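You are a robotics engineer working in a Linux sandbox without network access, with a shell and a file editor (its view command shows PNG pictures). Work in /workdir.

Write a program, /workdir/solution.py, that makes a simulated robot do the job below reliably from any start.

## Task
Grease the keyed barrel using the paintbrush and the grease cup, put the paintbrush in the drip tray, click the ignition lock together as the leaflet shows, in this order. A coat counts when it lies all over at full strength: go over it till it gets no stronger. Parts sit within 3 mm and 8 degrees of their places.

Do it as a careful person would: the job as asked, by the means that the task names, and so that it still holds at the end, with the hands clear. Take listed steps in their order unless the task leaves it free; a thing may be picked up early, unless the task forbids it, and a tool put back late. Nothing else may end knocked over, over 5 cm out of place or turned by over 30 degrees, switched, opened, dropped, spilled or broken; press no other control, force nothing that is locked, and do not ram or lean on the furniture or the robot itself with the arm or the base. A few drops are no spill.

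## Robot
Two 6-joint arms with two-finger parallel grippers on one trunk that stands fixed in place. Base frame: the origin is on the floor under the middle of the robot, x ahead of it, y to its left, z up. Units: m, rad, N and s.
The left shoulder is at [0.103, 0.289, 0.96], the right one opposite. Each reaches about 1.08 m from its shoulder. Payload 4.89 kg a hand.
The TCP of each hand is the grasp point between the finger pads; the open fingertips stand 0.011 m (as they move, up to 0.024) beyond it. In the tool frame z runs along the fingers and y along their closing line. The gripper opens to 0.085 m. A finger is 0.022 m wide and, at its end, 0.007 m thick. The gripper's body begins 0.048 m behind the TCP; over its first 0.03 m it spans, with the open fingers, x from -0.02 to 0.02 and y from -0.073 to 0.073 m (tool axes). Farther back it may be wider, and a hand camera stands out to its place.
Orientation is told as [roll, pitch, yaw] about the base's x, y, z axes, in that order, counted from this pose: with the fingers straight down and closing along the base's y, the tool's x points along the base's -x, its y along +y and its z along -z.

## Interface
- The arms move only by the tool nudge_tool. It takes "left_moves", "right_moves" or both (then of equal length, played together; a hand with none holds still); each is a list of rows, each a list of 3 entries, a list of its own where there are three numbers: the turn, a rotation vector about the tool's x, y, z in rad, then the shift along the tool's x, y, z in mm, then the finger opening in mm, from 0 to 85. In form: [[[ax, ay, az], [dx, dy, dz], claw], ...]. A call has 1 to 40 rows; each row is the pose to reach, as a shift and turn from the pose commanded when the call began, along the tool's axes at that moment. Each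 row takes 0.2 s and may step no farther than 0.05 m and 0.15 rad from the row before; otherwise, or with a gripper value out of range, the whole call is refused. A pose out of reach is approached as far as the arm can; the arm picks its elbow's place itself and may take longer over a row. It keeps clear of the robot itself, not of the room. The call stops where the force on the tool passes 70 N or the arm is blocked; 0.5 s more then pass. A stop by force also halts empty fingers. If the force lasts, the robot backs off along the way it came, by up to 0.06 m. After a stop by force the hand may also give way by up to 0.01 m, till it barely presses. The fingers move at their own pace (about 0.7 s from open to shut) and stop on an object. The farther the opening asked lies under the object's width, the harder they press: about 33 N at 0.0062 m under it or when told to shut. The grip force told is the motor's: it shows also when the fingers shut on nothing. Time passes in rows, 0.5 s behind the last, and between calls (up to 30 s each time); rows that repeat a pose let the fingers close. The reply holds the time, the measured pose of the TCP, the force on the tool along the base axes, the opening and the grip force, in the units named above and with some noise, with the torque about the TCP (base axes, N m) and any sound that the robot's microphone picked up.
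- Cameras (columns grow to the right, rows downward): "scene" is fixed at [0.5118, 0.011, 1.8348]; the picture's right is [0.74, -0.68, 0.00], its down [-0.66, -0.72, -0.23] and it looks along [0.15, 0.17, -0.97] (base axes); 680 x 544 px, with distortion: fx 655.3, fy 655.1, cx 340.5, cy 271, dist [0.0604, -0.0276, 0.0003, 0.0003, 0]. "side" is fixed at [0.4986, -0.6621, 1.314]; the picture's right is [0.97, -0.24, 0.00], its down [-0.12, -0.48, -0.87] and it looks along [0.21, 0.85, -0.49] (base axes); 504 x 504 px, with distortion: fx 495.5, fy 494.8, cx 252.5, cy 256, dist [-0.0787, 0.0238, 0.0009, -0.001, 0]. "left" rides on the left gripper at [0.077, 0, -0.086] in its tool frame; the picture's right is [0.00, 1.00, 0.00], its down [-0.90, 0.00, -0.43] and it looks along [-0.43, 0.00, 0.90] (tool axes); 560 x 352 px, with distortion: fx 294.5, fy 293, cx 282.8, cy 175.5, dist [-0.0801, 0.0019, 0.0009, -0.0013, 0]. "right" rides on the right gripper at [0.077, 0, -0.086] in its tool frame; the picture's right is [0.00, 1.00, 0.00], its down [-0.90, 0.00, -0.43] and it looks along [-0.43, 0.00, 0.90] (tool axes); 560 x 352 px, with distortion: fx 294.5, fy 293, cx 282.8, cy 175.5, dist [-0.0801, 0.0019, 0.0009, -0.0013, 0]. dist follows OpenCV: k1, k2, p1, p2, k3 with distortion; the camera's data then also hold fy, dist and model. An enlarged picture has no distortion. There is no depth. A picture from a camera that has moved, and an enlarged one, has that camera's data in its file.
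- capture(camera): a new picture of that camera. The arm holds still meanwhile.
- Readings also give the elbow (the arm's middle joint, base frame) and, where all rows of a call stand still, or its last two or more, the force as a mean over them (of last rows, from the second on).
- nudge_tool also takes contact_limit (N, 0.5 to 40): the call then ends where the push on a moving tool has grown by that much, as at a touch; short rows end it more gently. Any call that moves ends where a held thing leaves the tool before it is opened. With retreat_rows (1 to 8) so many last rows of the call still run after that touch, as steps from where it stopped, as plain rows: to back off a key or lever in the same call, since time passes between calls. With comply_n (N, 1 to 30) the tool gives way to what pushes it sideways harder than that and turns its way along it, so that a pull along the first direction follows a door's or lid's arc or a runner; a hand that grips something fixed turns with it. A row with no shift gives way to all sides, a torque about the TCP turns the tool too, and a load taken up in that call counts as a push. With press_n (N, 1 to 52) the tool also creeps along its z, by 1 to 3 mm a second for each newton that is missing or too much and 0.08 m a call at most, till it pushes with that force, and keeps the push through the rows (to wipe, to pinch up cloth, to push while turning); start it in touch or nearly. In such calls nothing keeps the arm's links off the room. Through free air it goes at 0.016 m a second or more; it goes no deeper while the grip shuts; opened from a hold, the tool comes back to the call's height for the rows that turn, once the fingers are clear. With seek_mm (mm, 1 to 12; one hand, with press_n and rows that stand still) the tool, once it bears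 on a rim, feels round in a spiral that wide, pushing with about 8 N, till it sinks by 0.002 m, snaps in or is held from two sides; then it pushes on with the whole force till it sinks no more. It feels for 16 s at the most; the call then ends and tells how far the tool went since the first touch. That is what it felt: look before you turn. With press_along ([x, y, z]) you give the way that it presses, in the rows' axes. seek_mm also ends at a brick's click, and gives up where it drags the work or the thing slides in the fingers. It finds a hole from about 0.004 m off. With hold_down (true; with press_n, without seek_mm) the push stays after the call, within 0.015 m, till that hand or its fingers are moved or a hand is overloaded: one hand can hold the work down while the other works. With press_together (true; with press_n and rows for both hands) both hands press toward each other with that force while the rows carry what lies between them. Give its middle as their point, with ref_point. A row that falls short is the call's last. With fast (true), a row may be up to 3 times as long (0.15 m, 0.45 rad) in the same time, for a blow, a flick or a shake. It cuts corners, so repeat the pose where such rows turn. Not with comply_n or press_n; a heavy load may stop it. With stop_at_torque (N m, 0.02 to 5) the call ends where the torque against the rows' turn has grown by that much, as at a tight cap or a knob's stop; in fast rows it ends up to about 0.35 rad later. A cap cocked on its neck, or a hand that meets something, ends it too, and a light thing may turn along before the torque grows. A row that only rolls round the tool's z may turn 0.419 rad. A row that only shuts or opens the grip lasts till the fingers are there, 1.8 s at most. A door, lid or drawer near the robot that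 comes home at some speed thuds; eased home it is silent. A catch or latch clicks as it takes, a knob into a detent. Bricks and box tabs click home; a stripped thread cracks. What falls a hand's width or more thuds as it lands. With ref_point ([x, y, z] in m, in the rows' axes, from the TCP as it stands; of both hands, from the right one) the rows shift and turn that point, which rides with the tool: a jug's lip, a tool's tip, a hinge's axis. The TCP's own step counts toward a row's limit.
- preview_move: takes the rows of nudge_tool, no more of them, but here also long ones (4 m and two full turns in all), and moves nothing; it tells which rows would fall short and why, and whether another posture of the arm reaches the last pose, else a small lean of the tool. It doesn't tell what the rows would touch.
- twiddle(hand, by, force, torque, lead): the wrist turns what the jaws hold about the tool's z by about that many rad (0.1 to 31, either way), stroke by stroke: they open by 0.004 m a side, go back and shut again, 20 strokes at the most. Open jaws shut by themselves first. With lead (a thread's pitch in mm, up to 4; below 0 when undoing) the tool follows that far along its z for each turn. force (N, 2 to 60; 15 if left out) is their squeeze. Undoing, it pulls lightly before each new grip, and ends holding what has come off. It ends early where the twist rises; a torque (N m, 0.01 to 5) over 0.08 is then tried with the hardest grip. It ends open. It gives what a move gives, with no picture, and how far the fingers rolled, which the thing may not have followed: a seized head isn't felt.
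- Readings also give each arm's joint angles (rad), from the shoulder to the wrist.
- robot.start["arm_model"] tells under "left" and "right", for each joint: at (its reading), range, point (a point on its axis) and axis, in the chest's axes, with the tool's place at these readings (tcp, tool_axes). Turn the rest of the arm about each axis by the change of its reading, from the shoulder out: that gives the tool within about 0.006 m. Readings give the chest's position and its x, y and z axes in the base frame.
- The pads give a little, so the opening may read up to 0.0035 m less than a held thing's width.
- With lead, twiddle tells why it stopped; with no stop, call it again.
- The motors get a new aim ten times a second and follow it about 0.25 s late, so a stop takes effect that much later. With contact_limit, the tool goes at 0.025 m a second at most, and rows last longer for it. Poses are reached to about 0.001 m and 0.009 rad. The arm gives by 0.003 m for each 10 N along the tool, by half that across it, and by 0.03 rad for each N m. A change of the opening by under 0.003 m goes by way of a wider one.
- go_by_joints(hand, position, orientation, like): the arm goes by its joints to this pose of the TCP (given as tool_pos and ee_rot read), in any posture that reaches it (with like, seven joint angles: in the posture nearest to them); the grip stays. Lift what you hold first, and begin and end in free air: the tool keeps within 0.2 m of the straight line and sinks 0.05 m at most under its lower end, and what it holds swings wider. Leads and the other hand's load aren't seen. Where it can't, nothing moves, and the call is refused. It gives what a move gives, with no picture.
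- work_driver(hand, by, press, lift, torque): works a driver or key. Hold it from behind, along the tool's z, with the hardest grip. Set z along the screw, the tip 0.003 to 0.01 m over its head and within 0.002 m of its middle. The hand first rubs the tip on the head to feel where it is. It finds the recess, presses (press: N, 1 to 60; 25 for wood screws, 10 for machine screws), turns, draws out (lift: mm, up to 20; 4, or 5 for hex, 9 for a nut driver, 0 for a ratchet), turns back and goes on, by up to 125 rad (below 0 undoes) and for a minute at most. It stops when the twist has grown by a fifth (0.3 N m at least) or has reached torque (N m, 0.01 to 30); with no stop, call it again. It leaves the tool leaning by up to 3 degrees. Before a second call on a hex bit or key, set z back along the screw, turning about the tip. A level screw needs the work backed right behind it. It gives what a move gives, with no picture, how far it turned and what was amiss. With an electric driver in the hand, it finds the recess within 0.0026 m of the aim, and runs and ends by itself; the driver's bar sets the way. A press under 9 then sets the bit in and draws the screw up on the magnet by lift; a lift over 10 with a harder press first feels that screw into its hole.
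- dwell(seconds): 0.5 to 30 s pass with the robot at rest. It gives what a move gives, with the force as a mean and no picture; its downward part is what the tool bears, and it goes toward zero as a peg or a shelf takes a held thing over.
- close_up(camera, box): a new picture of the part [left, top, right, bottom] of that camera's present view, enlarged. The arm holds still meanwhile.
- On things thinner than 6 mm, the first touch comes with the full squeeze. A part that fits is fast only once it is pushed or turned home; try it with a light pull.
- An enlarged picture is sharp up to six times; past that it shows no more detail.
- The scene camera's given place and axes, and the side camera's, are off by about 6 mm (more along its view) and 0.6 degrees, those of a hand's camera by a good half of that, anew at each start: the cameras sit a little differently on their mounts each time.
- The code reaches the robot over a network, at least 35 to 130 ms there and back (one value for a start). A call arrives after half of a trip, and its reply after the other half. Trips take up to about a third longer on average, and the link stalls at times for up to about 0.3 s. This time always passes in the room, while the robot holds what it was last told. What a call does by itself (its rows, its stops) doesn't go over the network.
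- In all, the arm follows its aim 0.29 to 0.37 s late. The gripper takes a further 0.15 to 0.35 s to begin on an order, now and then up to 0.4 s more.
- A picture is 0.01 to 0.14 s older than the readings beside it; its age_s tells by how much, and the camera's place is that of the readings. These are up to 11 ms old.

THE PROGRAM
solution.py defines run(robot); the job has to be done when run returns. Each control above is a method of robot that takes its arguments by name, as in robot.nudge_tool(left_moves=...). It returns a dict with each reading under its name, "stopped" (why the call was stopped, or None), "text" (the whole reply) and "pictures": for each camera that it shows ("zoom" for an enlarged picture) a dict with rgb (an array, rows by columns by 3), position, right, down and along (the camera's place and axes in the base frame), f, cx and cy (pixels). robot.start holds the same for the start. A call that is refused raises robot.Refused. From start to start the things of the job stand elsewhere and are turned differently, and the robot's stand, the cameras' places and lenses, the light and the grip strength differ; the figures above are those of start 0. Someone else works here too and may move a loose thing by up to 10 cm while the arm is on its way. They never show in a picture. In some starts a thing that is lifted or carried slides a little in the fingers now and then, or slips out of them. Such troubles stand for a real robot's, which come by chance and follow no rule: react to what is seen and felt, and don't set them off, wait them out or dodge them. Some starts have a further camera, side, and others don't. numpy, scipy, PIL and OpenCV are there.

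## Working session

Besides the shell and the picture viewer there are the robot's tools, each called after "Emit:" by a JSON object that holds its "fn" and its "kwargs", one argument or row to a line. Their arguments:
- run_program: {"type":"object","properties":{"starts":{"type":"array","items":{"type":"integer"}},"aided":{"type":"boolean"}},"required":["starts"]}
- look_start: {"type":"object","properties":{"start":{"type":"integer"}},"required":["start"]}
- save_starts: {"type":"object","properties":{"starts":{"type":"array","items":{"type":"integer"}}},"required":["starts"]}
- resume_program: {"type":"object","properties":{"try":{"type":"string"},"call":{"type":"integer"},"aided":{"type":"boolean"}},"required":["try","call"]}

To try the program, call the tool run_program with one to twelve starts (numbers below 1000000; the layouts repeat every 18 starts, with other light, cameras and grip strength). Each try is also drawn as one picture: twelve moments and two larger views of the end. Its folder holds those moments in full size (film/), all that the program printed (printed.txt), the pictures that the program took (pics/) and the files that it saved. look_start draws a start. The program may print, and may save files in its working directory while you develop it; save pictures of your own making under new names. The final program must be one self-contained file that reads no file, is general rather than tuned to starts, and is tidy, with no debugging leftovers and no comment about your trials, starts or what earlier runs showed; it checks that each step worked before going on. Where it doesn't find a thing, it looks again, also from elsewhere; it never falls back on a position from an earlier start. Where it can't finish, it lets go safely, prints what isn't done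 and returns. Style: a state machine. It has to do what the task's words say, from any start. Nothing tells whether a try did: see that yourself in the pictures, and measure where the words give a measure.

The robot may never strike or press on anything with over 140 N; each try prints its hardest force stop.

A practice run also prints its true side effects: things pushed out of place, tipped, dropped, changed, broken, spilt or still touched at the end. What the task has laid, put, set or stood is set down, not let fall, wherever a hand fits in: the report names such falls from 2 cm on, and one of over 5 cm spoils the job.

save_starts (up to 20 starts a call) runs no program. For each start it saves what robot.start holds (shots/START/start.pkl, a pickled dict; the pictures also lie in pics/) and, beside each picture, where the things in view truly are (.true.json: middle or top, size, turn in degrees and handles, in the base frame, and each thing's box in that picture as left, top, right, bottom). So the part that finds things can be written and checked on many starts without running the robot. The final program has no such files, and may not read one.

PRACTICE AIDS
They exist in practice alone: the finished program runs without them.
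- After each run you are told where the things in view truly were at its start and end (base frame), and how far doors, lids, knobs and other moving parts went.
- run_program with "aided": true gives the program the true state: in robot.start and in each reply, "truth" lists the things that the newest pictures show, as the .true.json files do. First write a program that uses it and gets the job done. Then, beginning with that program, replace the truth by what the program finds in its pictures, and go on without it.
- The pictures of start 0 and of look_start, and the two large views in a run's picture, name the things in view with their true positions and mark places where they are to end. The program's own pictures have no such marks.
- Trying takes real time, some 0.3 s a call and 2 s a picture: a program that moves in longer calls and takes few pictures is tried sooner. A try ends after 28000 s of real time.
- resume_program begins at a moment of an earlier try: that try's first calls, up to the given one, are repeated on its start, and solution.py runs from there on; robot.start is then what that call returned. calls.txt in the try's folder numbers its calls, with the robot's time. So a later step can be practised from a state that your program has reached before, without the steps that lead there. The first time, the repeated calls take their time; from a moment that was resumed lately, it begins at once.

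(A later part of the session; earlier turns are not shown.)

```bash
cd /workdir; cat src/40_vision.py src/45_rig.py
```

```text
# ---------------------------------------------------------------- pictures

FINE = (2, 1.3, 0.8, 0.6, 0.6)      # how far a fit that starts close looks for edges, round by round
VIEW_ERROR = 0.6                    # by about this much a view is out of place against the others
LONGEST_EDGE = 33.0
DEEPEST = 20.0                      # views that meet farther under a guess do not show the same thing


def camera_pose(picture):
    return frame(1000 * np.array(picture["position"]),
                 np.transpose([picture["right"], picture["down"], picture["along"]]))


def sample(image, pixels):
    flat = np.asarray(pixels, np.float32).reshape(len(pixels), -1, 2)
    values = cv2.remap(image, flat, None, cv2.INTER_LINEAR, borderMode=cv2.BORDER_REPLICATE)
    return values.reshape(*pixels.shape[:-1], -1)


def tint(rgb):
    """Brightness, redness and blueness on a log scale."""
    tone = np.log(rgb + 8)
    return np.stack([tone.mean(axis=-1), tone[..., 0] - tone[..., 1], tone[..., 2] - tone[..., 1]], axis=-1)


def in_sight(points, eye, screens):
    """Which points none of the screens, pairs of shape and pose, hides from the eye."""
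    seen = np.ones(len(points), bool)
    for screen, place in screens:
        seen &= ~screen.hides(carry(inverse(place), points), carry(inverse(place), eye), 0.04)
    return seen


class View:
    """An undistorted picture and the pose of its camera."""

    def __init__(self, picture, pose, distance):
        self.pose, self.f, self.distance = pose, picture["f"], distance
        self.centre = np.array([picture["cx"], picture["cy"]])
        self.rgb = np.asarray(picture["rgb"], np.float32)
        self.size = np.array(self.rgb.shape[1::-1])
        self.tone = cv2.GaussianBlur(np.log(self.rgb + 25), (0, 0), 0.9)
        self.counted, self.grains = np.ones_like(self.tone[..., 0]), {}

    @property
    def eye(self):
        return self.pose[:3, 3]

    def grain(self, shrink):
        """The direction of the edges, as a vector at twice its angle that saturates with contrast."""
        if shrink not in self.grains:
            tone, counted = (cv2.resize(image, None, fx=shrink, fy=shrink, interpolation=cv2.INTER_AREA)
                             for image in (self.tone, self.counted))
            gx, gy = (cv2.Sobel(tone, -1, dx, 1 - dx, scale=1 / 8) for dx in (1, 0))
            xx, yy, xy = (np.sum(a * b, axis=2) for a, b in ((gx, gx), (gy, gy), (gx, gy)))
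            grain = np.dstack([xx - yy, 2 * xy]) * (counted / (xx + yy + 0.04 ** 2))[..., None]
            self.grains[shrink] = cv2.GaussianBlur(grain, (0, 0), 0.8)
        return self.grains[shrink]

    @cached_property
    def lines(self):
        """The ends of the straight edges that are longer than any on a part."""
        channels = np.uint8(np.clip(100 * (self.tone - 3.2), 0, 255))
        found = (cv2.createLineSegmentDetector().detect(channel)[0] for channel in cv2.split(channels))
        ends = [pair for segments in found if segments is not None for pair in segments.reshape(-1, 2, 2)]
        return [pair for pair in ends if norm(pair[0] - pair[1]) > LONGEST_EDGE * self.f / self.distance]

    def without(self, known):
        """A copy in which long lines do not count, nor the edges that it shows of known shapes at their poses."""
        view, width = copy(self), max(5, round(2.2 * self.f / self.distance))
        view.counted, view.grains, ends = self.counted.copy(), {}, list(self.lines)
        for shape, pose in known:
            pixels, expected = self.strokes(shape, pose)
            if len(pixels) >= 10:
                angles = np.arctan2(expected[:, 1], expected[:, 0]) / 2
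                half = np.c_[-np.sin(angles), np.cos(angles)] * 0.4 * shape.pitch * self.f / self.distance
                ends += list(np.stack([pixels - half, pixels + half], axis=1)[self.support(shape, pose) > 0.3])
        cv2.polylines(view.counted, np.int32(np.round(ends)), False, 0, width)
        return view

    def on_level(self, pixels, height):
        """Where the rays through these pixels meet a level plane."""
        flat = (np.asarray(pixels, float) - self.centre) / self.f
        rays = np.concatenate([flat, np.ones_like(flat[..., :1])], axis=-1) @ self.pose[:3, :3].T
        return self.eye + rays * (height - self.eye[2]) / rays[..., 2:]

    def project(self, points):
        local = carry(inverse(self.pose), points)
        return self.centre + self.f * local[..., :2] / np.maximum(local[..., 2:], 1.0)

    def shows(self, points, margin=3):
        pixels = self.project(points)
        return np.all((pixels > margin) & (pixels < self.size - margin), axis=-1)

    def sees(self, points, screens):
        return self.shows(points) & in_sight(points, self.eye, screens)

    def colours(self, points):
        return sample(self.rgb, self.project(points))

    def blue_spot(self, height, mask=1.0):
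        """The middle of the bluest patch, taken to lie at this height; or None if nothing is blue."""
        blueness = tint(cv2.GaussianBlur(self.rgb, (0, 0), 1)) @ (0, -1, 1) * mask
        pixels = np.argwhere(blueness > max(0.55, 0.65 * blueness.max()))[:, ::-1]
        return self.on_level(np.median(pixels, axis=0), height) if len(pixels) > 5 else None

    def edges(self, shape, pose, screens=()):
        """The shape's edge points in this picture, and the ways across the edges."""
        points, tangents = shape.outline(carry(inverse(pose), self.eye))
        points, tangents = carry(pose, points), tangents @ pose[:3, :3].T
        seen = self.sees(points, screens)
        return points[seen], unit(np.cross(tangents, points - self.eye))[seen]

    def strokes(self, shape, pose, screens=()):
        """The pixels of the shape's edges and the grain that is expected at them."""
        points, across = self.edges(shape, pose, screens)
        pixels = self.project(points)
        normal = unit(self.project(points + 0.1 * across) - pixels)
        return pixels, np.c_[2 * normal[:, 0] ** 2 - 1, 2 * normal.prod(axis=1)]

    def shrink_for(self, shape, coarse=1.0):
        return min(1.0, 2 * self.distance / self.f / shape.pitch / coarse)

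    def support(self, shape, pose, screens=()):
        """For each edge point, from -1 to 1, how well the picture bears it out."""
        pixels, expected = self.strokes(shape, pose, screens)
        if len(pixels) < 10:
            return np.zeros(10)
        shrink = self.shrink_for(shape)
        return np.sum(sample(self.grain(shrink), (pixels + 0.5) * shrink - 0.5) * expected, axis=1)

    def search(self, shape, pose, radius, coarse=1.0, likeness=None, screens=()):
        """The pose slid level, by up to the radius, to where it suits the picture best; and its score.

        The score tells how well the edges agree and, given a map of that, how like the colour is.
        """
        pixels, expected = self.strokes(shape, pose, screens)
        if len(pixels) < 10:
            return pose, 0.0
        shrink, middle = self.shrink_for(shape, coarse), carry(pose, shape.middle)
        room = int(radius * shrink * self.f / ((middle - self.eye) @ self.pose[:3, 2]))

        def overlap(image, scale, places, values):
            cells = np.round((places + 0.5) * shrink - 0.5).astype(int)
            low, size = cells.min(axis=0), np.ptp(cells, axis=0) + 1
            template = np.zeros((size[1], size[0], *image.shape[2:]), np.float32)
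            np.add.at(template, tuple((cells - low).T[::-1]), values)
            window = cv2.warpAffine(image, np.c_[scale * np.eye(2), room - low], tuple(map(int, size + 2 * room)))
            return cv2.matchTemplate(window, template, cv2.TM_CCORR) / len(places)

        scores = overlap(self.grain(shrink), 1.0, pixels, expected)
        if likeness is not None:
            scores *= overlap(likeness, shrink, self.project(carry(pose, shape.body)), 1.0)
        _, best, _, cell = cv2.minMaxLoc(scores)
        moved = self.on_level(self.project(middle) + (np.array(cell) - room) / shrink, middle[2])
        return shifted(pose, moved - middle), best

    def match(self, shape, pose, reach, screens=()):
        """For each edge point: the way across, how far off a picture edge lies, and its weight."""
        points, across = self.edges(shape, pose, screens)
        if len(points) == 0:
            return points, across, np.zeros(0), np.zeros(0)
        pixel = norm(points[0] - self.eye) / self.f
        step = max(0.5 * pixel, reach / 24)
        offsets = step * np.arange(-int(reach / step) - 2, int(reach / step) + 3)
        lines = points[:, None] + offsets[:, None] * across[:, None]
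        along = unit(np.cross(across, points - self.eye))[:, None] * max(pixel, 0.3)
        tone = sum(sample(self.tone, self.project(lines + k * along)) for k in (-1, 0, 1)) / 3
        slope = np.linalg.norm(tone[:, 2:] - tone[:, :-2], axis=2) * max(pixel, step) / (2 * step)
        left, middle, right = slope[:, :-2], slope[:, 1:-1], slope[:, 2:]
        strength = np.where((middle >= left) & (middle > right), middle / (middle + 0.06), 0)
        best = np.argmax(strength * np.exp(-1.5 * (offsets[2:-2] / reach) ** 2), axis=1)
        a, b, c, weight = (v[np.arange(len(best)), best] for v in (left, middle, right, strength))
        found = offsets[2:-2][best] + 0.5 * step * (c - a) / np.maximum(2 * b - a - c, 1e-6)
        return points, across, np.where(weight > 0, found, 0), weight ** 2


def overhead(views, low, high, height, scale):
    """One view straight down, between two corners of a level, from views that share their eye."""
    eye = views[0].eye
    xs, ys = np.arange(low[0], high[0], 1 / scale), np.arange(high[1], low[1], -1 / scale)
    ground = np.dstack([*np.meshgrid(xs, ys), np.full((len(ys), len(xs)), height)])
    total, weight = 0.0, 1e-6
    for view in views:
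        pixels = view.project(ground)
        inside = np.minimum(pixels, view.size - 1 - pixels).min(axis=2, keepdims=True)
        share = np.clip(inside, 1e-2, 40) ** 2 * view.f ** 4
        total, weight = total + share * sample(view.rgb, pixels), weight + share
    picture = dict(rgb=total / weight, f=scale * (eye[2] - height),
                   cx=scale * (eye[0] - xs[0]), cy=scale * (ys[0] - eye[1]))
    return View(picture, frame(eye, np.diag([1.0, -1.0, -1.0])), eye[2] - height)


def solve(jacobian, offsets, weights, scale, prior, pull):
    """A robust least-squares step that is drawn towards pull with the prior's stiffness."""
    errors = np.zeros(len(offsets))
    for _ in range(5):
        w = weights / (1 + (errors / scale) ** 2) / max(scale, 0.3) ** 2 / 8
        step = np.linalg.solve(jacobian.T @ (w[:, None] * jacobian) + prior,
                               jacobian.T @ (w * offsets) + prior @ pull)
        errors = offsets - jacobian @ step
    return step


def agreement(offsets, weights, reach):
    return float(np.mean(np.sqrt(weights) * np.exp(-(offsets / (0.6 * reach)) ** 2)))


def grip_stiffness(hand, pose, grip):
    """The prior of a held thing, which slides and pivots on the pads but stays between them."""
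    lever = carry(hand, (0, 0, 18)) - pose[:3, 3]
    at_pads = np.block([[np.eye(3), np.cross(np.eye(3), lever).T], [np.zeros((3, 3)), np.eye(3)]])
    spreads = np.array([2.0, 0.7, 2.0, 0.02, 0.08, grip.roll])
    scaled = np.kron(np.eye(2), hand[:3, :3].T) @ at_pads / spreads[:, None]
    return scaled.T @ scaled


def fit(shape, guess, views, prior, reaches=(4, 3, 2, 1.3, 0.8, 0.6), screens=()):
    """The pose at which the shape lies on the edges in the pictures."""
    pose, errors = guess, np.zeros(3 * len(views))
    shares = np.kron(np.eye(len(views)) - 1 / len(views), np.eye(3)).reshape(len(views), 3, -1)
    prior = block_diag(prior, np.eye(len(errors)) / VIEW_ERROR ** 2)
    for reach in reaches:
        found = []
        for view, share in zip(views, shares):
            points, across, offsets, weights = view.match(shape, shifted(pose, share @ errors), reach, screens)
            found.append((np.hstack([across, np.cross(points - pose[:3, 3], across), across @ share]), offsets, weights))
        jacobian, offsets, weights = (np.concatenate(column) for column in zip(*found))
        if len(offsets) < 10:
            return guess
        step = solve(jacobian, offsets, weights, 0.35 * reach, prior, np.r_[difference(guess, pose), -errors])
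        pose, errors = nudged(pose, step[:6]), errors + step[6:]
    return pose


class Sighting:
    """A pose with the mean and the net sum of the support that some views give it, less any doubt."""

    def __init__(self, shape, pose, views, screens, doubt=0.0):
        support = np.concatenate([view.support(shape, pose, screens) for view in views]) - doubt
        self.pose, self.score, self.evidence = pose, support.mean(), np.sum(support - 0.25)


def best_of(shape, poses, views, screens):
    return max((Sighting(shape, pose, views, screens) for pose in poses), key=lambda seen: seen.evidence)


def meeting(views, points, near):
    """Where the lines of sight through the points, one for each view, meet; as near to a place as they leave free."""
    normal, pull = 0.003 * np.eye(3), np.zeros(3)
    for view, point in zip(views, points):
        ray = unit(point - view.eye)
        across = np.eye(3) - np.outer(ray, ray)
        normal, pull = normal + across, pull + across @ (point - near)
    return near + np.linalg.solve(normal, pull)


def candidates(shape, guesses, views, radius, prior, screens):
    """The likeliest few poses of a shape that lies within the radius of one of the guessed poses."""
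    def slid(guess, reach):
        middle = carry(guess, shape.middle)
        poses, scores = zip(*(view.search(shape, guess, reach, 1.5, screens=screens) for view in views))
        shift = meeting(views, [carry(pose, shape.middle) for pose in poses], middle) - middle
        return sum(scores), poses if shift[2] < -DEEPEST else [shifted(guess, shift)]

    for reach, keep in ((radius, 24), (2.5, 4)):
        tried = sorted((slid(guess, reach) for guess in guesses), key=lambda entry: -entry[0])
        guesses = [pose for _, poses in tried[:keep] for pose in poses]
    return [fit(shape, pose, views, prior, screens=screens) for pose in guesses]


def polish(thing, poses, views, prior, screens):
    """The best close fit from these poses; what is not round is also tried turned a little, if the prior lets it."""
    shape = thing.shape
    seen = best_of(shape, [fit(shape, pose, views, prior, FINE, screens) for pose in poses], views, screens)
    axis = seen.pose[:3, 2]
    if thing.period and axis @ prior[3:, 3:] @ axis < 0.025 ** -2:
        turned = best_of(shape, [seen.pose @ frame(R=spin(yaw)) for yaw in np.arange(-6, 7) * 2.5 * DEG], views, screens)
        turned = Sighting(shape, fit(shape, turned.pose, views, prior, FINE, screens), views, screens, 0.005)
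        seen = max(seen, turned, key=lambda sighting: sighting.evidence)
    return seen


def calibrate(views, told, guess):
    """A hand camera's true mount and the nest's pose, from views of it at several hand poses."""
    hands = [view.pose @ inverse(told) for view in views]
    seen = [fit(NEST, view.search(NEST, guess, 20)[0], [view], stiffness(5, 0.005, 0.03)) for view in views]
    prior = np.diag(np.r_[np.diag(stiffness(3.5, 0.006, 0.006)), np.diag(stiffness(20, 0.0003, 0.1))])
    mount, nest = told, guess
    for reach in (2.0, 2.0, 1.3, 1.0, 0.8, 0.6, 0.6):
        found = []
        for view, hand, pose in zip(views, hands, seen):
            points, across, offsets, weights = view.match(NEST, pose, reach)
            expected = carry(view.pose @ inverse(hand @ mount) @ nest @ inverse(pose), points)
            of_mount = np.hstack([across @ hand[:3, :3], np.cross(points - view.eye, across) @ hand[:3, :3]])
            of_nest = np.hstack([across, np.cross(points - pose[:3, 3], across)])
            offsets = offsets + np.sum((points - expected) * across, axis=1)
            found.append((np.hstack([-of_mount, of_nest]), offsets, weights))
        jacobian, offsets, weights = (np.concatenate(column) for column in zip(*found))
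        step = solve(jacobian, offsets, weights, 0.35 * reach, prior,
                     np.r_[difference(told, mount), difference(guess, nest)])
        mount, nest = nudged(mount, step[:6]), nudged(nest, step[6:])
        if reach < 2:
            seen = [view.pose @ inverse(hand @ mount) @ nest for view, hand in zip(views, hands)]
    return mount, nest, agreement(offsets - jacobian @ step, weights, reach)


class Camera:
    """A fixed camera or a hand's camera, used through enlarged pictures."""

    def __init__(self, rig, name, arm=None):
        self.rig, self.name, self.arm = rig, name, arm
        self.lens = rig.robot.start["pictures"][name]
        self.mount = inverse(self.carrier) @ camera_pose(self.lens)
        self.bench_tint = None

    @property
    def carrier(self):
        return self.arm.pose if self.arm else np.eye(4)

    def hand_pose(self, point, distance, axes):
        """The hand pose with these axes that has the point straight ahead of the camera."""
        return frame(point - axes @ carry(self.mount, [0, 0, distance]), axes)

    def faces(self, point):
        """Whether the point is close in front of the camera."""
        local = carry(inverse(self.carrier @ self.mount), point)
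        return norm(local) < 450 and angle_between(local, UP) < 36 * DEG

    def look(self, point, half):
        """A view of what lies within half of the point."""
        local = carry(inverse(self.carrier @ self.mount), point)
        flat = local[:2] / max(local[2], 1.0)
        k1, k2 = self.lens.get("dist", (0, 0))[:2]
        r2 = min(flat @ flat, 1.2)
        middle = [self.lens["cx"], self.lens["cy"]] + self.lens["f"] * flat * (1 + k1 * r2 + k2 * r2 ** 2)
        size = np.array(self.lens["rgb"].shape[1::-1])
        extent = np.clip(half * self.lens["f"] / max(local[2], 1.0) / size[1], 1 / 12, 1 / 2) * size
        middle = np.clip(middle, extent, size - extent)
        box = [int(round(v)) for v in np.r_[middle - extent, middle + extent]]
        picture = self.rig.call("close_up", camera=self.name, box=box)["pictures"]["zoom"]
        return View(picture, self.carrier @ self.mount, norm(local))


class Rig:
    """The robot with its newest readings, its arms and its cameras."""

    def __init__(self, robot):
        self.robot, self.readings = robot, dict(robot.start)
        self.left, self.right = Arm(self, "left"), Arm(self, "right")
        self.arms = (self.left, self.right)
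        for arm in self.arms:
            arm.camera = Camera(self, arm.side, arm)
        self.scene = Camera(self, "scene")

    def other(self, arm):
        return self.left if arm is self.right else self.right

    def holder_of(self, thing):
        return next((arm for arm in self.arms if arm.load and arm.load.thing is thing), None)

    def call(self, name, **arguments):
        try:
            reply = getattr(self.robot, name)(**arguments)
        except self.robot.Refused as refusal:
            raise Trouble(f"{name} was refused: {refusal}") from refusal
        self.readings.update(reply)
        return reply

    def check_loads(self):
        for arm in self.arms:
            if arm.load and arm.opening < 0.5 * arm.load.grip.width:
                thing = arm.load.thing
                fall = carry(arm.carried, thing.shape.middle)[2] - BENCH_HEIGHT - 20
                thing.last_seen, arm.load = shifted(arm.carried, -fall * UP), None
                raise Trouble(f"the {thing.name} slipped out of the {arm.side} hand")
```

```bash
cd /workdir; cat src/50_bench.py src/55_plan.py
```

```text
# ---------------------------------------------------------------- the bench

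WORK_AREA = np.array([[-215.0, -255.0], [235.0, 420.0]])
FAR = 12.0


def gaps(points, obstacles, far=FAR):
    """The least distance, up to far, from the points to each obstacle."""
    found, columns = [], np.vstack([np.transpose(points), np.ones(len(points))])
    for shape, pose in obstacles:
        local = inverse(pose)[:3] @ columns
        near = local[:, (np.abs(local - shape.middle[:, None]) < (shape.high - shape.middle + far)[:, None]).all(axis=0)]
        found.append(min(far, shape.distance(near.T).min()) if near.size else far)
    return np.array(found or [far])


def tilt_of(pose):
    return angle_between(pose[:3, 2], UP)


class Bench:
    """What is known about the bench and the things on it."""

    def __init__(self):
        self.nest = None
        self.leaflet = frame((160, 0, 0))       # its foot, in the nest's frame
        self.parts = lock_parts()
        self.barrel = self.parts[-1]
        self.cup, self.tray, self.brush = grease_kit()
        self.things = [self.cup, self.tray, self.brush, *self.parts]
        self.fitted = []

    def at(self, x, y, z=0.0):
        return carry(self.nest, (x, y, z))

    def grid(self, low, high, pitch):
        return np.array([self.at(x, y) for x in np.arange(low[0], high[0], pitch)
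                         for y in np.arange(low[1], high[1], pitch)])

    def fixtures(self):
        return [(shape, self.nest) for shape in (TABLE, *FIXTURES)]

    def loose(self, *without):
        return [thing for thing in self.things if thing.pose is not None and thing not in without]

    def obstacles(self, *without):
        keep_out = [(LEAFLET, self.nest @ self.leaflet @ LEAFLET_SLOPE), (NEXT_STATION, self.nest)]
        return self.fixtures() + keep_out + [(thing.shape, thing.pose) for thing in self.loose(*without)]

    def screens(self, point, *without):
        """What stands near enough to the point to hide something there."""
        return [(thing.shape, thing.pose) for thing in self.loose(self.tray, *without)
                if norm(thing.middle - point) < thing.shape.radius + 45]

    def rested(self, thing, pose, way):
        """The pose moved along the upward way till the thing just lies on what is under it."""
        supports = self.fixtures() + [(t.shape, t.pose) for t in (self.tray,) if t.pose is not None and t is not thing]
        pose = shifted(pose, 24 * way / way[2])
        for _ in range(8):
            pose = shifted(pose, -way * gaps(carry(pose, thing.points), supports).min())
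        return pose

    def oddness(self, thing, pose):
        """How far the thing would sink into something at this pose, or float over everything."""
        others = [(other.shape, other.pose) for other in self.loose(thing, *self.clashes(thing, pose))]
        return abs(gaps(carry(pose, thing.points), self.fixtures() + others).min())

    def clashes(self, thing, pose):
        """The other things that are believed to be just where the thing would be at this pose."""
        middle = carry(pose, thing.shape.middle)
        others = [] if thing is self.tray else self.loose(thing, self.tray, *self.fitted)
        return [other for other in others if norm(other.middle - middle) < 12
                or thing.shape.distance(carry(inverse(pose), [other.middle]))[0] < 0]

    def bench_tint(self, view, nest):
        bare = carry(nest, [(x, y, 0) for x in (-98, -92, -86) for y in range(-200, 400, 4)])
        return np.median(tint(view.colours(bare[view.shows(bare)])), axis=0)

    def find_leaflet(self, view):
        """Its foot is the line behind the work at which a view of the bench turns brighter the most."""
        strips = np.array([[(side * x, y, 0) for x in (1.5, 4, 8) for y in range(-160, 170, 8)] for side in (-1, 1)])

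        def contrast(foot):
            before, behind = tint(view.colours(carry(self.nest @ foot, strips)))[..., 0].mean(axis=1)
            return behind - before

        feet = [frame((x, 0, 0), spin(yaw * DEG)) for x in range(165, 250, 2) for yaw in range(-16, 17)]
        self.leaflet = max((foot for foot in feet if contrast(foot) > 0.15), key=contrast, default=self.leaflet)

    def mask(self, view, thing):
        """How far each pixel counts in a search for the thing: not beyond the work area, and little on other things."""
        (x0, y0), (x1, y1) = WORK_AREA
        areas = [(carry(place, list(itertools.product(xs, ys, [0]))), value) for place, xs, ys, value in (
            (self.nest, (x0, x1), (y0, y1), 1.0), (self.nest, (85, x1), (280, y1), 0.4),
            (self.nest @ self.leaflet, (8, 120), (-240, 220), 0.0))]
        areas += [(carry(other.pose, other.points), 0.3) for other in self.loose(thing, self.tray)]
        mask = np.zeros(view.rgb.shape[:2], np.float32)
        for points, value in areas:
            cv2.fillConvexPoly(mask, cv2.convexHull(view.project(points).astype(np.int32)), value)
        return mask

    def likeness(self, view, thing):
        """How like the thing's colour each pixel is; as metal mirrors and glares, no colour is ruled out."""
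        tints = tint(cv2.GaussianBlur(view.rgb, (0, 0), 1)) - self.bench_tint(view, self.nest)
        off = (tints - thing.colour) / thing.spread
        return np.float32(self.mask(view, thing) * (0.25 + 0.75 / (1 + np.sum(off ** 2, axis=2) ** 2)))

    def sifted(self, view, thing):
        """The view to seek a thing in: for a part, one without the edges of the fixtures and of the grease kit."""
        known = [(shape, self.nest) for shape in FIXTURES] + [(kit.shape, kit.pose) for kit in self.loose(*self.parts)]
        return view.without(known) if thing in self.parts else view

    def scan(self, view, thing, tilts):
        """Pairs of pose and score for where the thing may be in a view of the whole work area."""
        shape, view, likeness, tried = thing.shape, self.sifted(view, thing), self.likeness(view, thing), []
        size = np.ptp(WORK_AREA, axis=0)
        cell = size / ((3, 4) if shape.high[2] < 60 and shape.radius < 100 else (1, 1))
        for attitude in thing.attitudes(tilts, 90 * DEG, 7 if shape.radius > 100 else 10):
            lift = 4 - ((shape.body - shape.middle) @ attitude[2]).min()
            for x, y in itertools.product(*(np.arange(*span) for span in zip(WORK_AREA[0] + cell / 2, WORK_AREA[1], cell))):
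                guess = thing.placed(self.at(x, y, lift), attitude)
                tried.append(view.search(shape, guess, 0.53 * max(cell), 2.0, likeness))
        spots = []
        for pose, _ in sorted(tried, key=lambda entry: -entry[1]):
            near = sum(norm(carry(pose, shape.middle) - carry(spot, shape.middle)) < 20 for spot in spots)
            if near < 2 and len(spots) < 10:
                spots.append(pose)
        found = []
        for pose in spots:
            pose = self.rested(thing, pose, unit(view.eye - carry(pose, shape.middle)))
            prior = stiffness(4, 0.2 if thing in self.parts else 0.003, 0.2, height=1)
            pose = fit(shape, pose, [view], prior, shape.pitch * np.array([3, 2.3, 1.5, 1]))
            found.append(view.search(shape, pose, 0, likeness=likeness))
        return found

    def free_spots(self, thing, count=2):
        """Flat places, well apart, where the thing can stand clear of the others and of the nest."""
        places = [(other, other.last_seen if other.pose is None else other.pose) for other in self.things]
        others = np.vstack([carry(pose, other.points[::4]) for other, pose in places
                            if other is not thing and pose is not None])

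        def merit(point):
            room = min(np.linalg.norm((others - point)[:, :2], axis=1).min(), norm(point - self.at(0, 0)) - 35)
            return min(room, 85) - 0.08 * norm(point - self.at(-50, 120))

        chosen = []
        rim = np.array([min(thing.shape.radius + 4, 34) * level(angle) for angle in ANY_YAW[::3]] + [np.zeros(3)])
        for point in sorted(self.grid((-155, 40), (70, 330), 15), key=merit, reverse=True):
            if len(chosen) < count and all(norm(point - other) > 55 for other in chosen):
                heights = [10 - gaps([place + 10 * UP], self.fixtures()).min() for place in point + rim]
                if np.ptp(heights) < 0.5:
                    chosen.append(point + heights[0] * UP)
        return chosen

    def twist(self, part):
        """By how much a part is turned from the way that the leaflet shows."""
        yaw = bearing(self.nest[:3, :3].T @ part.pose[:3, 0])
        return (yaw + part.period / 2) % part.period - part.period / 2 if part.period else 0.0

    def seated(self, part, depth=1.8):
        """Whether a part is in its place, turned rightly, and down to within this depth."""
        if part.pose is None:
            return False
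        off = part.pose[:3, 3] - self.at(0, 0, part.seat)
        upright = tilt_of(part.pose) < 6 * DEG and abs(self.twist(part)) < 7 * DEG
        return upright and norm(off[:2]) < 2.6 and -2 < off[2] < depth

    def under_brush(self, part):
        if self.brush.pose is None or part is self.brush:
            return False
        risen = np.vstack([carry(part.pose, part.points) + height * UP for height in range(8, 50, 8)])
        return gaps(risen, [(BRUSH, self.brush.pose)]).min() < 0

    def holds(self, part):
        return part in self.fitted and self.seated(part)

    def brush_in_tray(self):
        if self.brush.pose is None or self.tray.pose is None:
            return False
        local = carry(inverse(self.tray.pose) @ self.brush.pose, [(0, 0, 0), (0, 0, BRUSH.high[2])])
        return bool(np.all(np.abs(local) < (27, 148, 14)))

# ---------------------------------------------------------------- planning grasps

HOVER = 42.0        # the hand waits this far above its grasp
MOST_LEAN = 66 * DEG
LEANS = DEG * np.array([0, 7, -7, 15, -15] + [sign * a for a in range(25, 125, 10) for sign in (1, -1)])


@dataclass
class Stance:
    """A hand's pose on a grip, in the thing's frame and before its yaw about the thing's axis."""
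    grip: Grip
    lean: float
    pose: np.ndarray
    cost: float


@dataclass
class Plan:
    arm: Arm
    grip: Grip
    grasp: np.ndarray   # the hand's pose at the thing
    goal: np.ndarray    # the thing's pose when it is put down
    cost: float


def stances(grips, leans, depths=(2, 4, 6.5, 10), aside=0.0):
    """The stances in which the pads, their middle or a strip aside of it, cover enough of the grip; firmest first."""
    found = []
    for grip, lean, share, depth in itertools.product(grips, leans, (0.2, 0.5, 0.8), depths):
        axes = FINGERS_DOWN @ turn([0, lean, 0])
        tips = UP * (grip.low + share * (grip.high - grip.low)) + axes @ (aside * np.sign(axes[2, 0]), 0, depth)
        on_pad = (np.outer(np.arange(grip.low + 0.25, grip.high, 0.5), UP) - tips) @ axes
        covered = 0.5 * np.sum((np.abs(on_pad[:, 0]) < 10) & (on_pad[:, 2] < -0.7))
        if covered >= 4:
            slant = abs(math.sin(lean))
            cost = grip.cost + 0.8 * slant + max(0, 14 - covered) / 5 + 0.35 * max(0, 5 - depth) * slant
            found.append(Stance(grip, lean, frame(tips - tip_length(grip.width) * axes[:, 2], axes), cost))
    return sorted(found, key=lambda stance: stance.cost)


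@lru_cache(maxsize=None)
def hand_points(grip):
    """Points on a hand that is about to close on this grip."""
    shut = hand_shape(grip.width).samples[:, :3]
    return np.vstack([hand_shape(grip.span).samples[::2, :3], shut[shut[:, 2] > 18]])


def way_out(hand):
    """The steepest way up along the faces of the pads."""
    return unit(UP - hand[:3, 1] * hand[2, 1])


def arm_points(arm, hand, points):
    """Points of the hand and its load, and the sides of the wrist that face the bench and the leaflet."""
    joints = arm.joints(hand)
    return np.vstack([carry(hand, points), joints - 62 * UP, joints + 62 * unit((1, 0, -0.6))])


def strain(arm, hand, grip, obstacles):
    """How awkward a hand pose is to reach and how tight it is there; infinite if it will not do."""
    if -hand[2, 2] < math.cos(MOST_LEAN):
        return np.inf
    hover = shifted(hand, HOVER * way_out(hand))
    spare, roll = min(arm.spare(hand), arm.spare(hover)), abs(arm.roll(hand))
    if spare < REACH_SPARE or roll > ROLL_RANGE - 10 * DEG:
        return np.inf
    points = arm_points(arm, hand, hand_points(grip))
    clear = gaps(points, obstacles)
    if clear.min() < 0.8 or any(gaps(points + up * way_out(hand), obstacles).min() < 0.8 for up in (14, 28, HOVER)):
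        return np.inf
    return 3 * np.sum(np.maximum(0, 1 - clear / 6) ** 2) + max(0, 25 - spare) / 25 + 0.08 * roll + 1 + hand[2, 2]


def landing(arm, seat, grip, goals, obstacles):
    """The least awkward hand pose that brings a thing, seated so in the hand, to one of the goals."""
    best, unseat = (np.inf, None), inverse(seat)
    for cost, goal in goals:
        if cost < best[0] - 0.3:
            hand = goal @ unseat
            best = min(best, (cost + strain(arm, hand, grip, obstacles), hand), key=lambda entry: entry[0])
    return best


def plan_move(thing, goals, any_yaw, choices, arms, obstacles):
    """The best way to take the thing to one of the goals, which are pairs of cost and pose; or None.

    With any_yaw, the thing may arrive turned about its own axis.
    """
    best, loosest = None, np.inf
    for stance in choices:
        if stance.cost > loosest:
            break
        grip, landings = stance.grip, {}
        for arm, yaw in itertools.product(arms, grip.yaws_on(thing.pose)):
            hold, key = frame(R=spin(yaw)) @ stance.pose, (arm, None if any_yaw else yaw)
            grasp = thing.pose @ hold
            if stance.cost + landings.get(key, [0])[0] >= (best.cost if best else np.inf):
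                continue
            cost = stance.cost + strain(arm, grasp, grip, obstacles)
            if cost == np.inf or thing.shape.distance(carry(hold, hand_shape(grip.width + 4).samples[:, :3])).min() < 1:
                continue
            if key not in landings:
                landings[key] = landing(arm, inverse(stance.pose if any_yaw else hold), grip, goals, obstacles)
            cost += landings[key][0]
            if cost < (best.cost if best else np.inf):
                best = Plan(arm, grip, grasp, landings[key][1] @ inverse(hold), cost)
                loosest = min(loosest, cost - 0.2, stance.cost + max(0.8, cost / 3))
    return best


class Planner:
    """Chooses the goals for a thing and finds the grasp that takes it there."""

    def __init__(self, rig, bench):
        self.rig, self.bench = rig, bench
        self.slack = 0.0        # in a tight place, the fingers may be stopped this much short of their grasp

    @property
    def idle(self):
        return [arm for arm in self.rig.arms if arm.load is None]

    def obstacles(self, *without):
        return [(shape, shifted(pose, -self.slack * UP)) for shape, pose in self.bench.obstacles(*without)]

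    def seat_goals(self, part):
        yaws = np.arange(0, 359 * DEG, part.period) if part.period else ANY_YAW
        return [(0.0, self.bench.nest @ frame(part.seat * UP, spin(yaw))) for yaw in yaws]

    def spot_goals(self, part, attitudes):
        """The free places with each of the attitudes, which are pairs of cost and turn."""
        return [(0.3 * rank + cost, frame(spot - (part.points @ attitude[2]).min() * UP, attitude))
                for rank, spot in enumerate(self.bench.free_spots(part)) for cost, attitude in attitudes]

    def standing_goals(self, part):
        """Upright on a free place; a round part is squat, and rights itself from a slant."""
        slants = (0,) if part.period else (0, 22 * DEG, -22 * DEG)
        return self.spot_goals(part, [(2 * abs(slant), spin(yaw) @ turn([0, slant, 0]))
                                      for slant in slants for yaw in ANY_YAW[::3]])

    def lying_goals(self, part):
        """On its side with its top towards the robot, from where a hand can stand it up."""
        axis = part.pose[:3, 2]
        headings = [bearing(axis)] if abs(axis[2]) < 0.7 else bearing(part.pose[:3, 0]) + ANY_YAW[::6]
        return self.spot_goals(part, [
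            (abs(off), spin(np.pi + off - heading) @ swing(axis, level(heading)) @ part.pose[:3, :3])
            for heading in headings for off in (0, 35 * DEG, -35 * DEG)])

    def held_goals(self, arm):
        """On a free place, tilted as the thing now is in the hand."""
        return self.spot_goals(arm.load.thing, [(0.0, spin(yaw) @ arm.carried[:3, :3]) for yaw in ANY_YAW[::2]])

    def brush_goals(self, pose, lifts):
        """The brush over a pose, rolled any way and lifted a little, as the fingers need room under it."""
        return [(0.2 * lift, shifted(pose, lift * UP) @ frame(R=spin(yaw))) for lift in lifts for yaw in ANY_YAW]

    def rest_goals(self):
        return self.brush_goals(self.bench.nest @ BRUSH_ON_REST, (0, 3, 6, 10, 14))

    def tray_goals(self):
        brush, floor = self.bench.brush, carry(self.bench.tray.pose, (0, 0, 8.4))
        poses = [brush.placed(floor, self.bench.tray.pose[:3, :3] @ turn([end, 0, 0])) for end in (LYING, -LYING)]
        return [goal for pose in poses for goal in self.brush_goals(pose, (3, 7, 10, 13, 16, 19))]

    def to_seat(self, part, *without):
        goals = self.seat_goals(part)
        loose = [(other.shape, other.pose) for other in self.bench.loose(part, *self.bench.fitted, *without)]
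        if gaps(carry(goals[0][1], part.points), loose).min() < 4:
            return None
        return plan_move(part, goals, not part.period, stances(part.grips, LEANS[:7]), self.idle,
                         self.obstacles(part, *without))

    def to_spot(self, part, *without):
        """To a free place, upright if that can be done at once and else on its side."""
        obstacles, ways = self.obstacles(part, *without), [(self.standing_goals(part), True)]
        ways += [(self.lying_goals(part), False)] if tilt_of(part.pose) > 50 * DEG else []
        leans, aside = (np.pi - LEANS, -7) if tilt_of(part.pose) > 125 * DEG else (LEANS, 7)
        choices = [stances(part.grips, leans), stances(part.grips, leans[5:], aside=aside)]
        plans = (plan_move(part, goals, any_yaw, choice, self.idle, obstacles)
                 for goals, any_yaw in ways for choice in choices)
        return next(filter(None, plans), None)

    def to_hold(self, barrel, *without):
        """The barrel by the flats of its key, in line with the left hand."""
        return plan_move(barrel, self.standing_goals(barrel), True, stances([KEY_FLATS], LEANS[:1]), [self.rig.left],
                         self.obstacles(barrel, *without))

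    def to_paint(self, brush, *without):
        """The brush deep in the right hand, slanting forward like a pen."""
        return plan_move(brush, self.tray_goals(), True, stances([HANDLE], [60 * DEG], [9]), [self.rig.right],
                         self.obstacles(brush, *without))

    def to_rest(self, brush, *without):
        return self.lay_brush(self.rest_goals(), without)

    def to_tray(self, brush, *without):
        return self.lay_brush(self.tray_goals(), without)

    def lay_brush(self, goals, without):
        brush, choices = self.bench.brush, stances([HANDLE, HANDLE_MIDDLE], [LYING], (3.0, 6.5))
        return plan_move(brush, goals, True, choices, self.idle, self.obstacles(brush, *without))

    def goal_for(self, arm, *choices):
        """The goal that suits what the hand holds, from the first of these lists that has one."""
        for goals in choices:
            hand = landing(arm, arm.load.seat, arm.load.grip, goals, self.bench.obstacles())[1]
            if hand is not None:
                return hand @ arm.load.seat
        raise Trouble(f"there is no room to put down the {arm.load.thing.name}")

    def resting_place(self, arm):
        """Where to put what the hand holds out of the way."""
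        if arm.load.thing is self.bench.brush:
            return self.goal_for(arm, self.rest_goals(), self.tray_goals())
        return self.goal_for(arm, self.standing_goals(arm.load.thing), self.held_goals(arm))

    def in_the_way(self, thing, planner):
        """A loose thing near this one or near the nest without which the planner finds a way; or None."""
        def distance(other):
            near = gaps(carry(other.pose, other.points), [(thing.shape, thing.pose)], 90)[0]
            return min(near, norm(other.middle - self.bench.at(0, 0)))

        others = [other for other in self.bench.loose(thing, *self.bench.fitted) if other.grips]
        others = sorted((other for other in others if distance(other) < 80), key=distance)
        for count in range(1, len(others) + 1):
            if planner(thing, *others[:count]):
                return others[count - 1]
        return None

    def clearing(self, thing, planner):
        """What to move first, and how, where the planner cannot take a thing as it lies."""
        brush = self.bench.brush
        moved = brush if self.bench.under_brush(thing) else self.in_the_way(thing, planner) or thing
        if moved is not brush:
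            return moved, self.to_spot(moved)
        return brush, self.to_rest(brush) if thing is brush or self.bench.brush_in_tray() else self.to_tray(brush)
```

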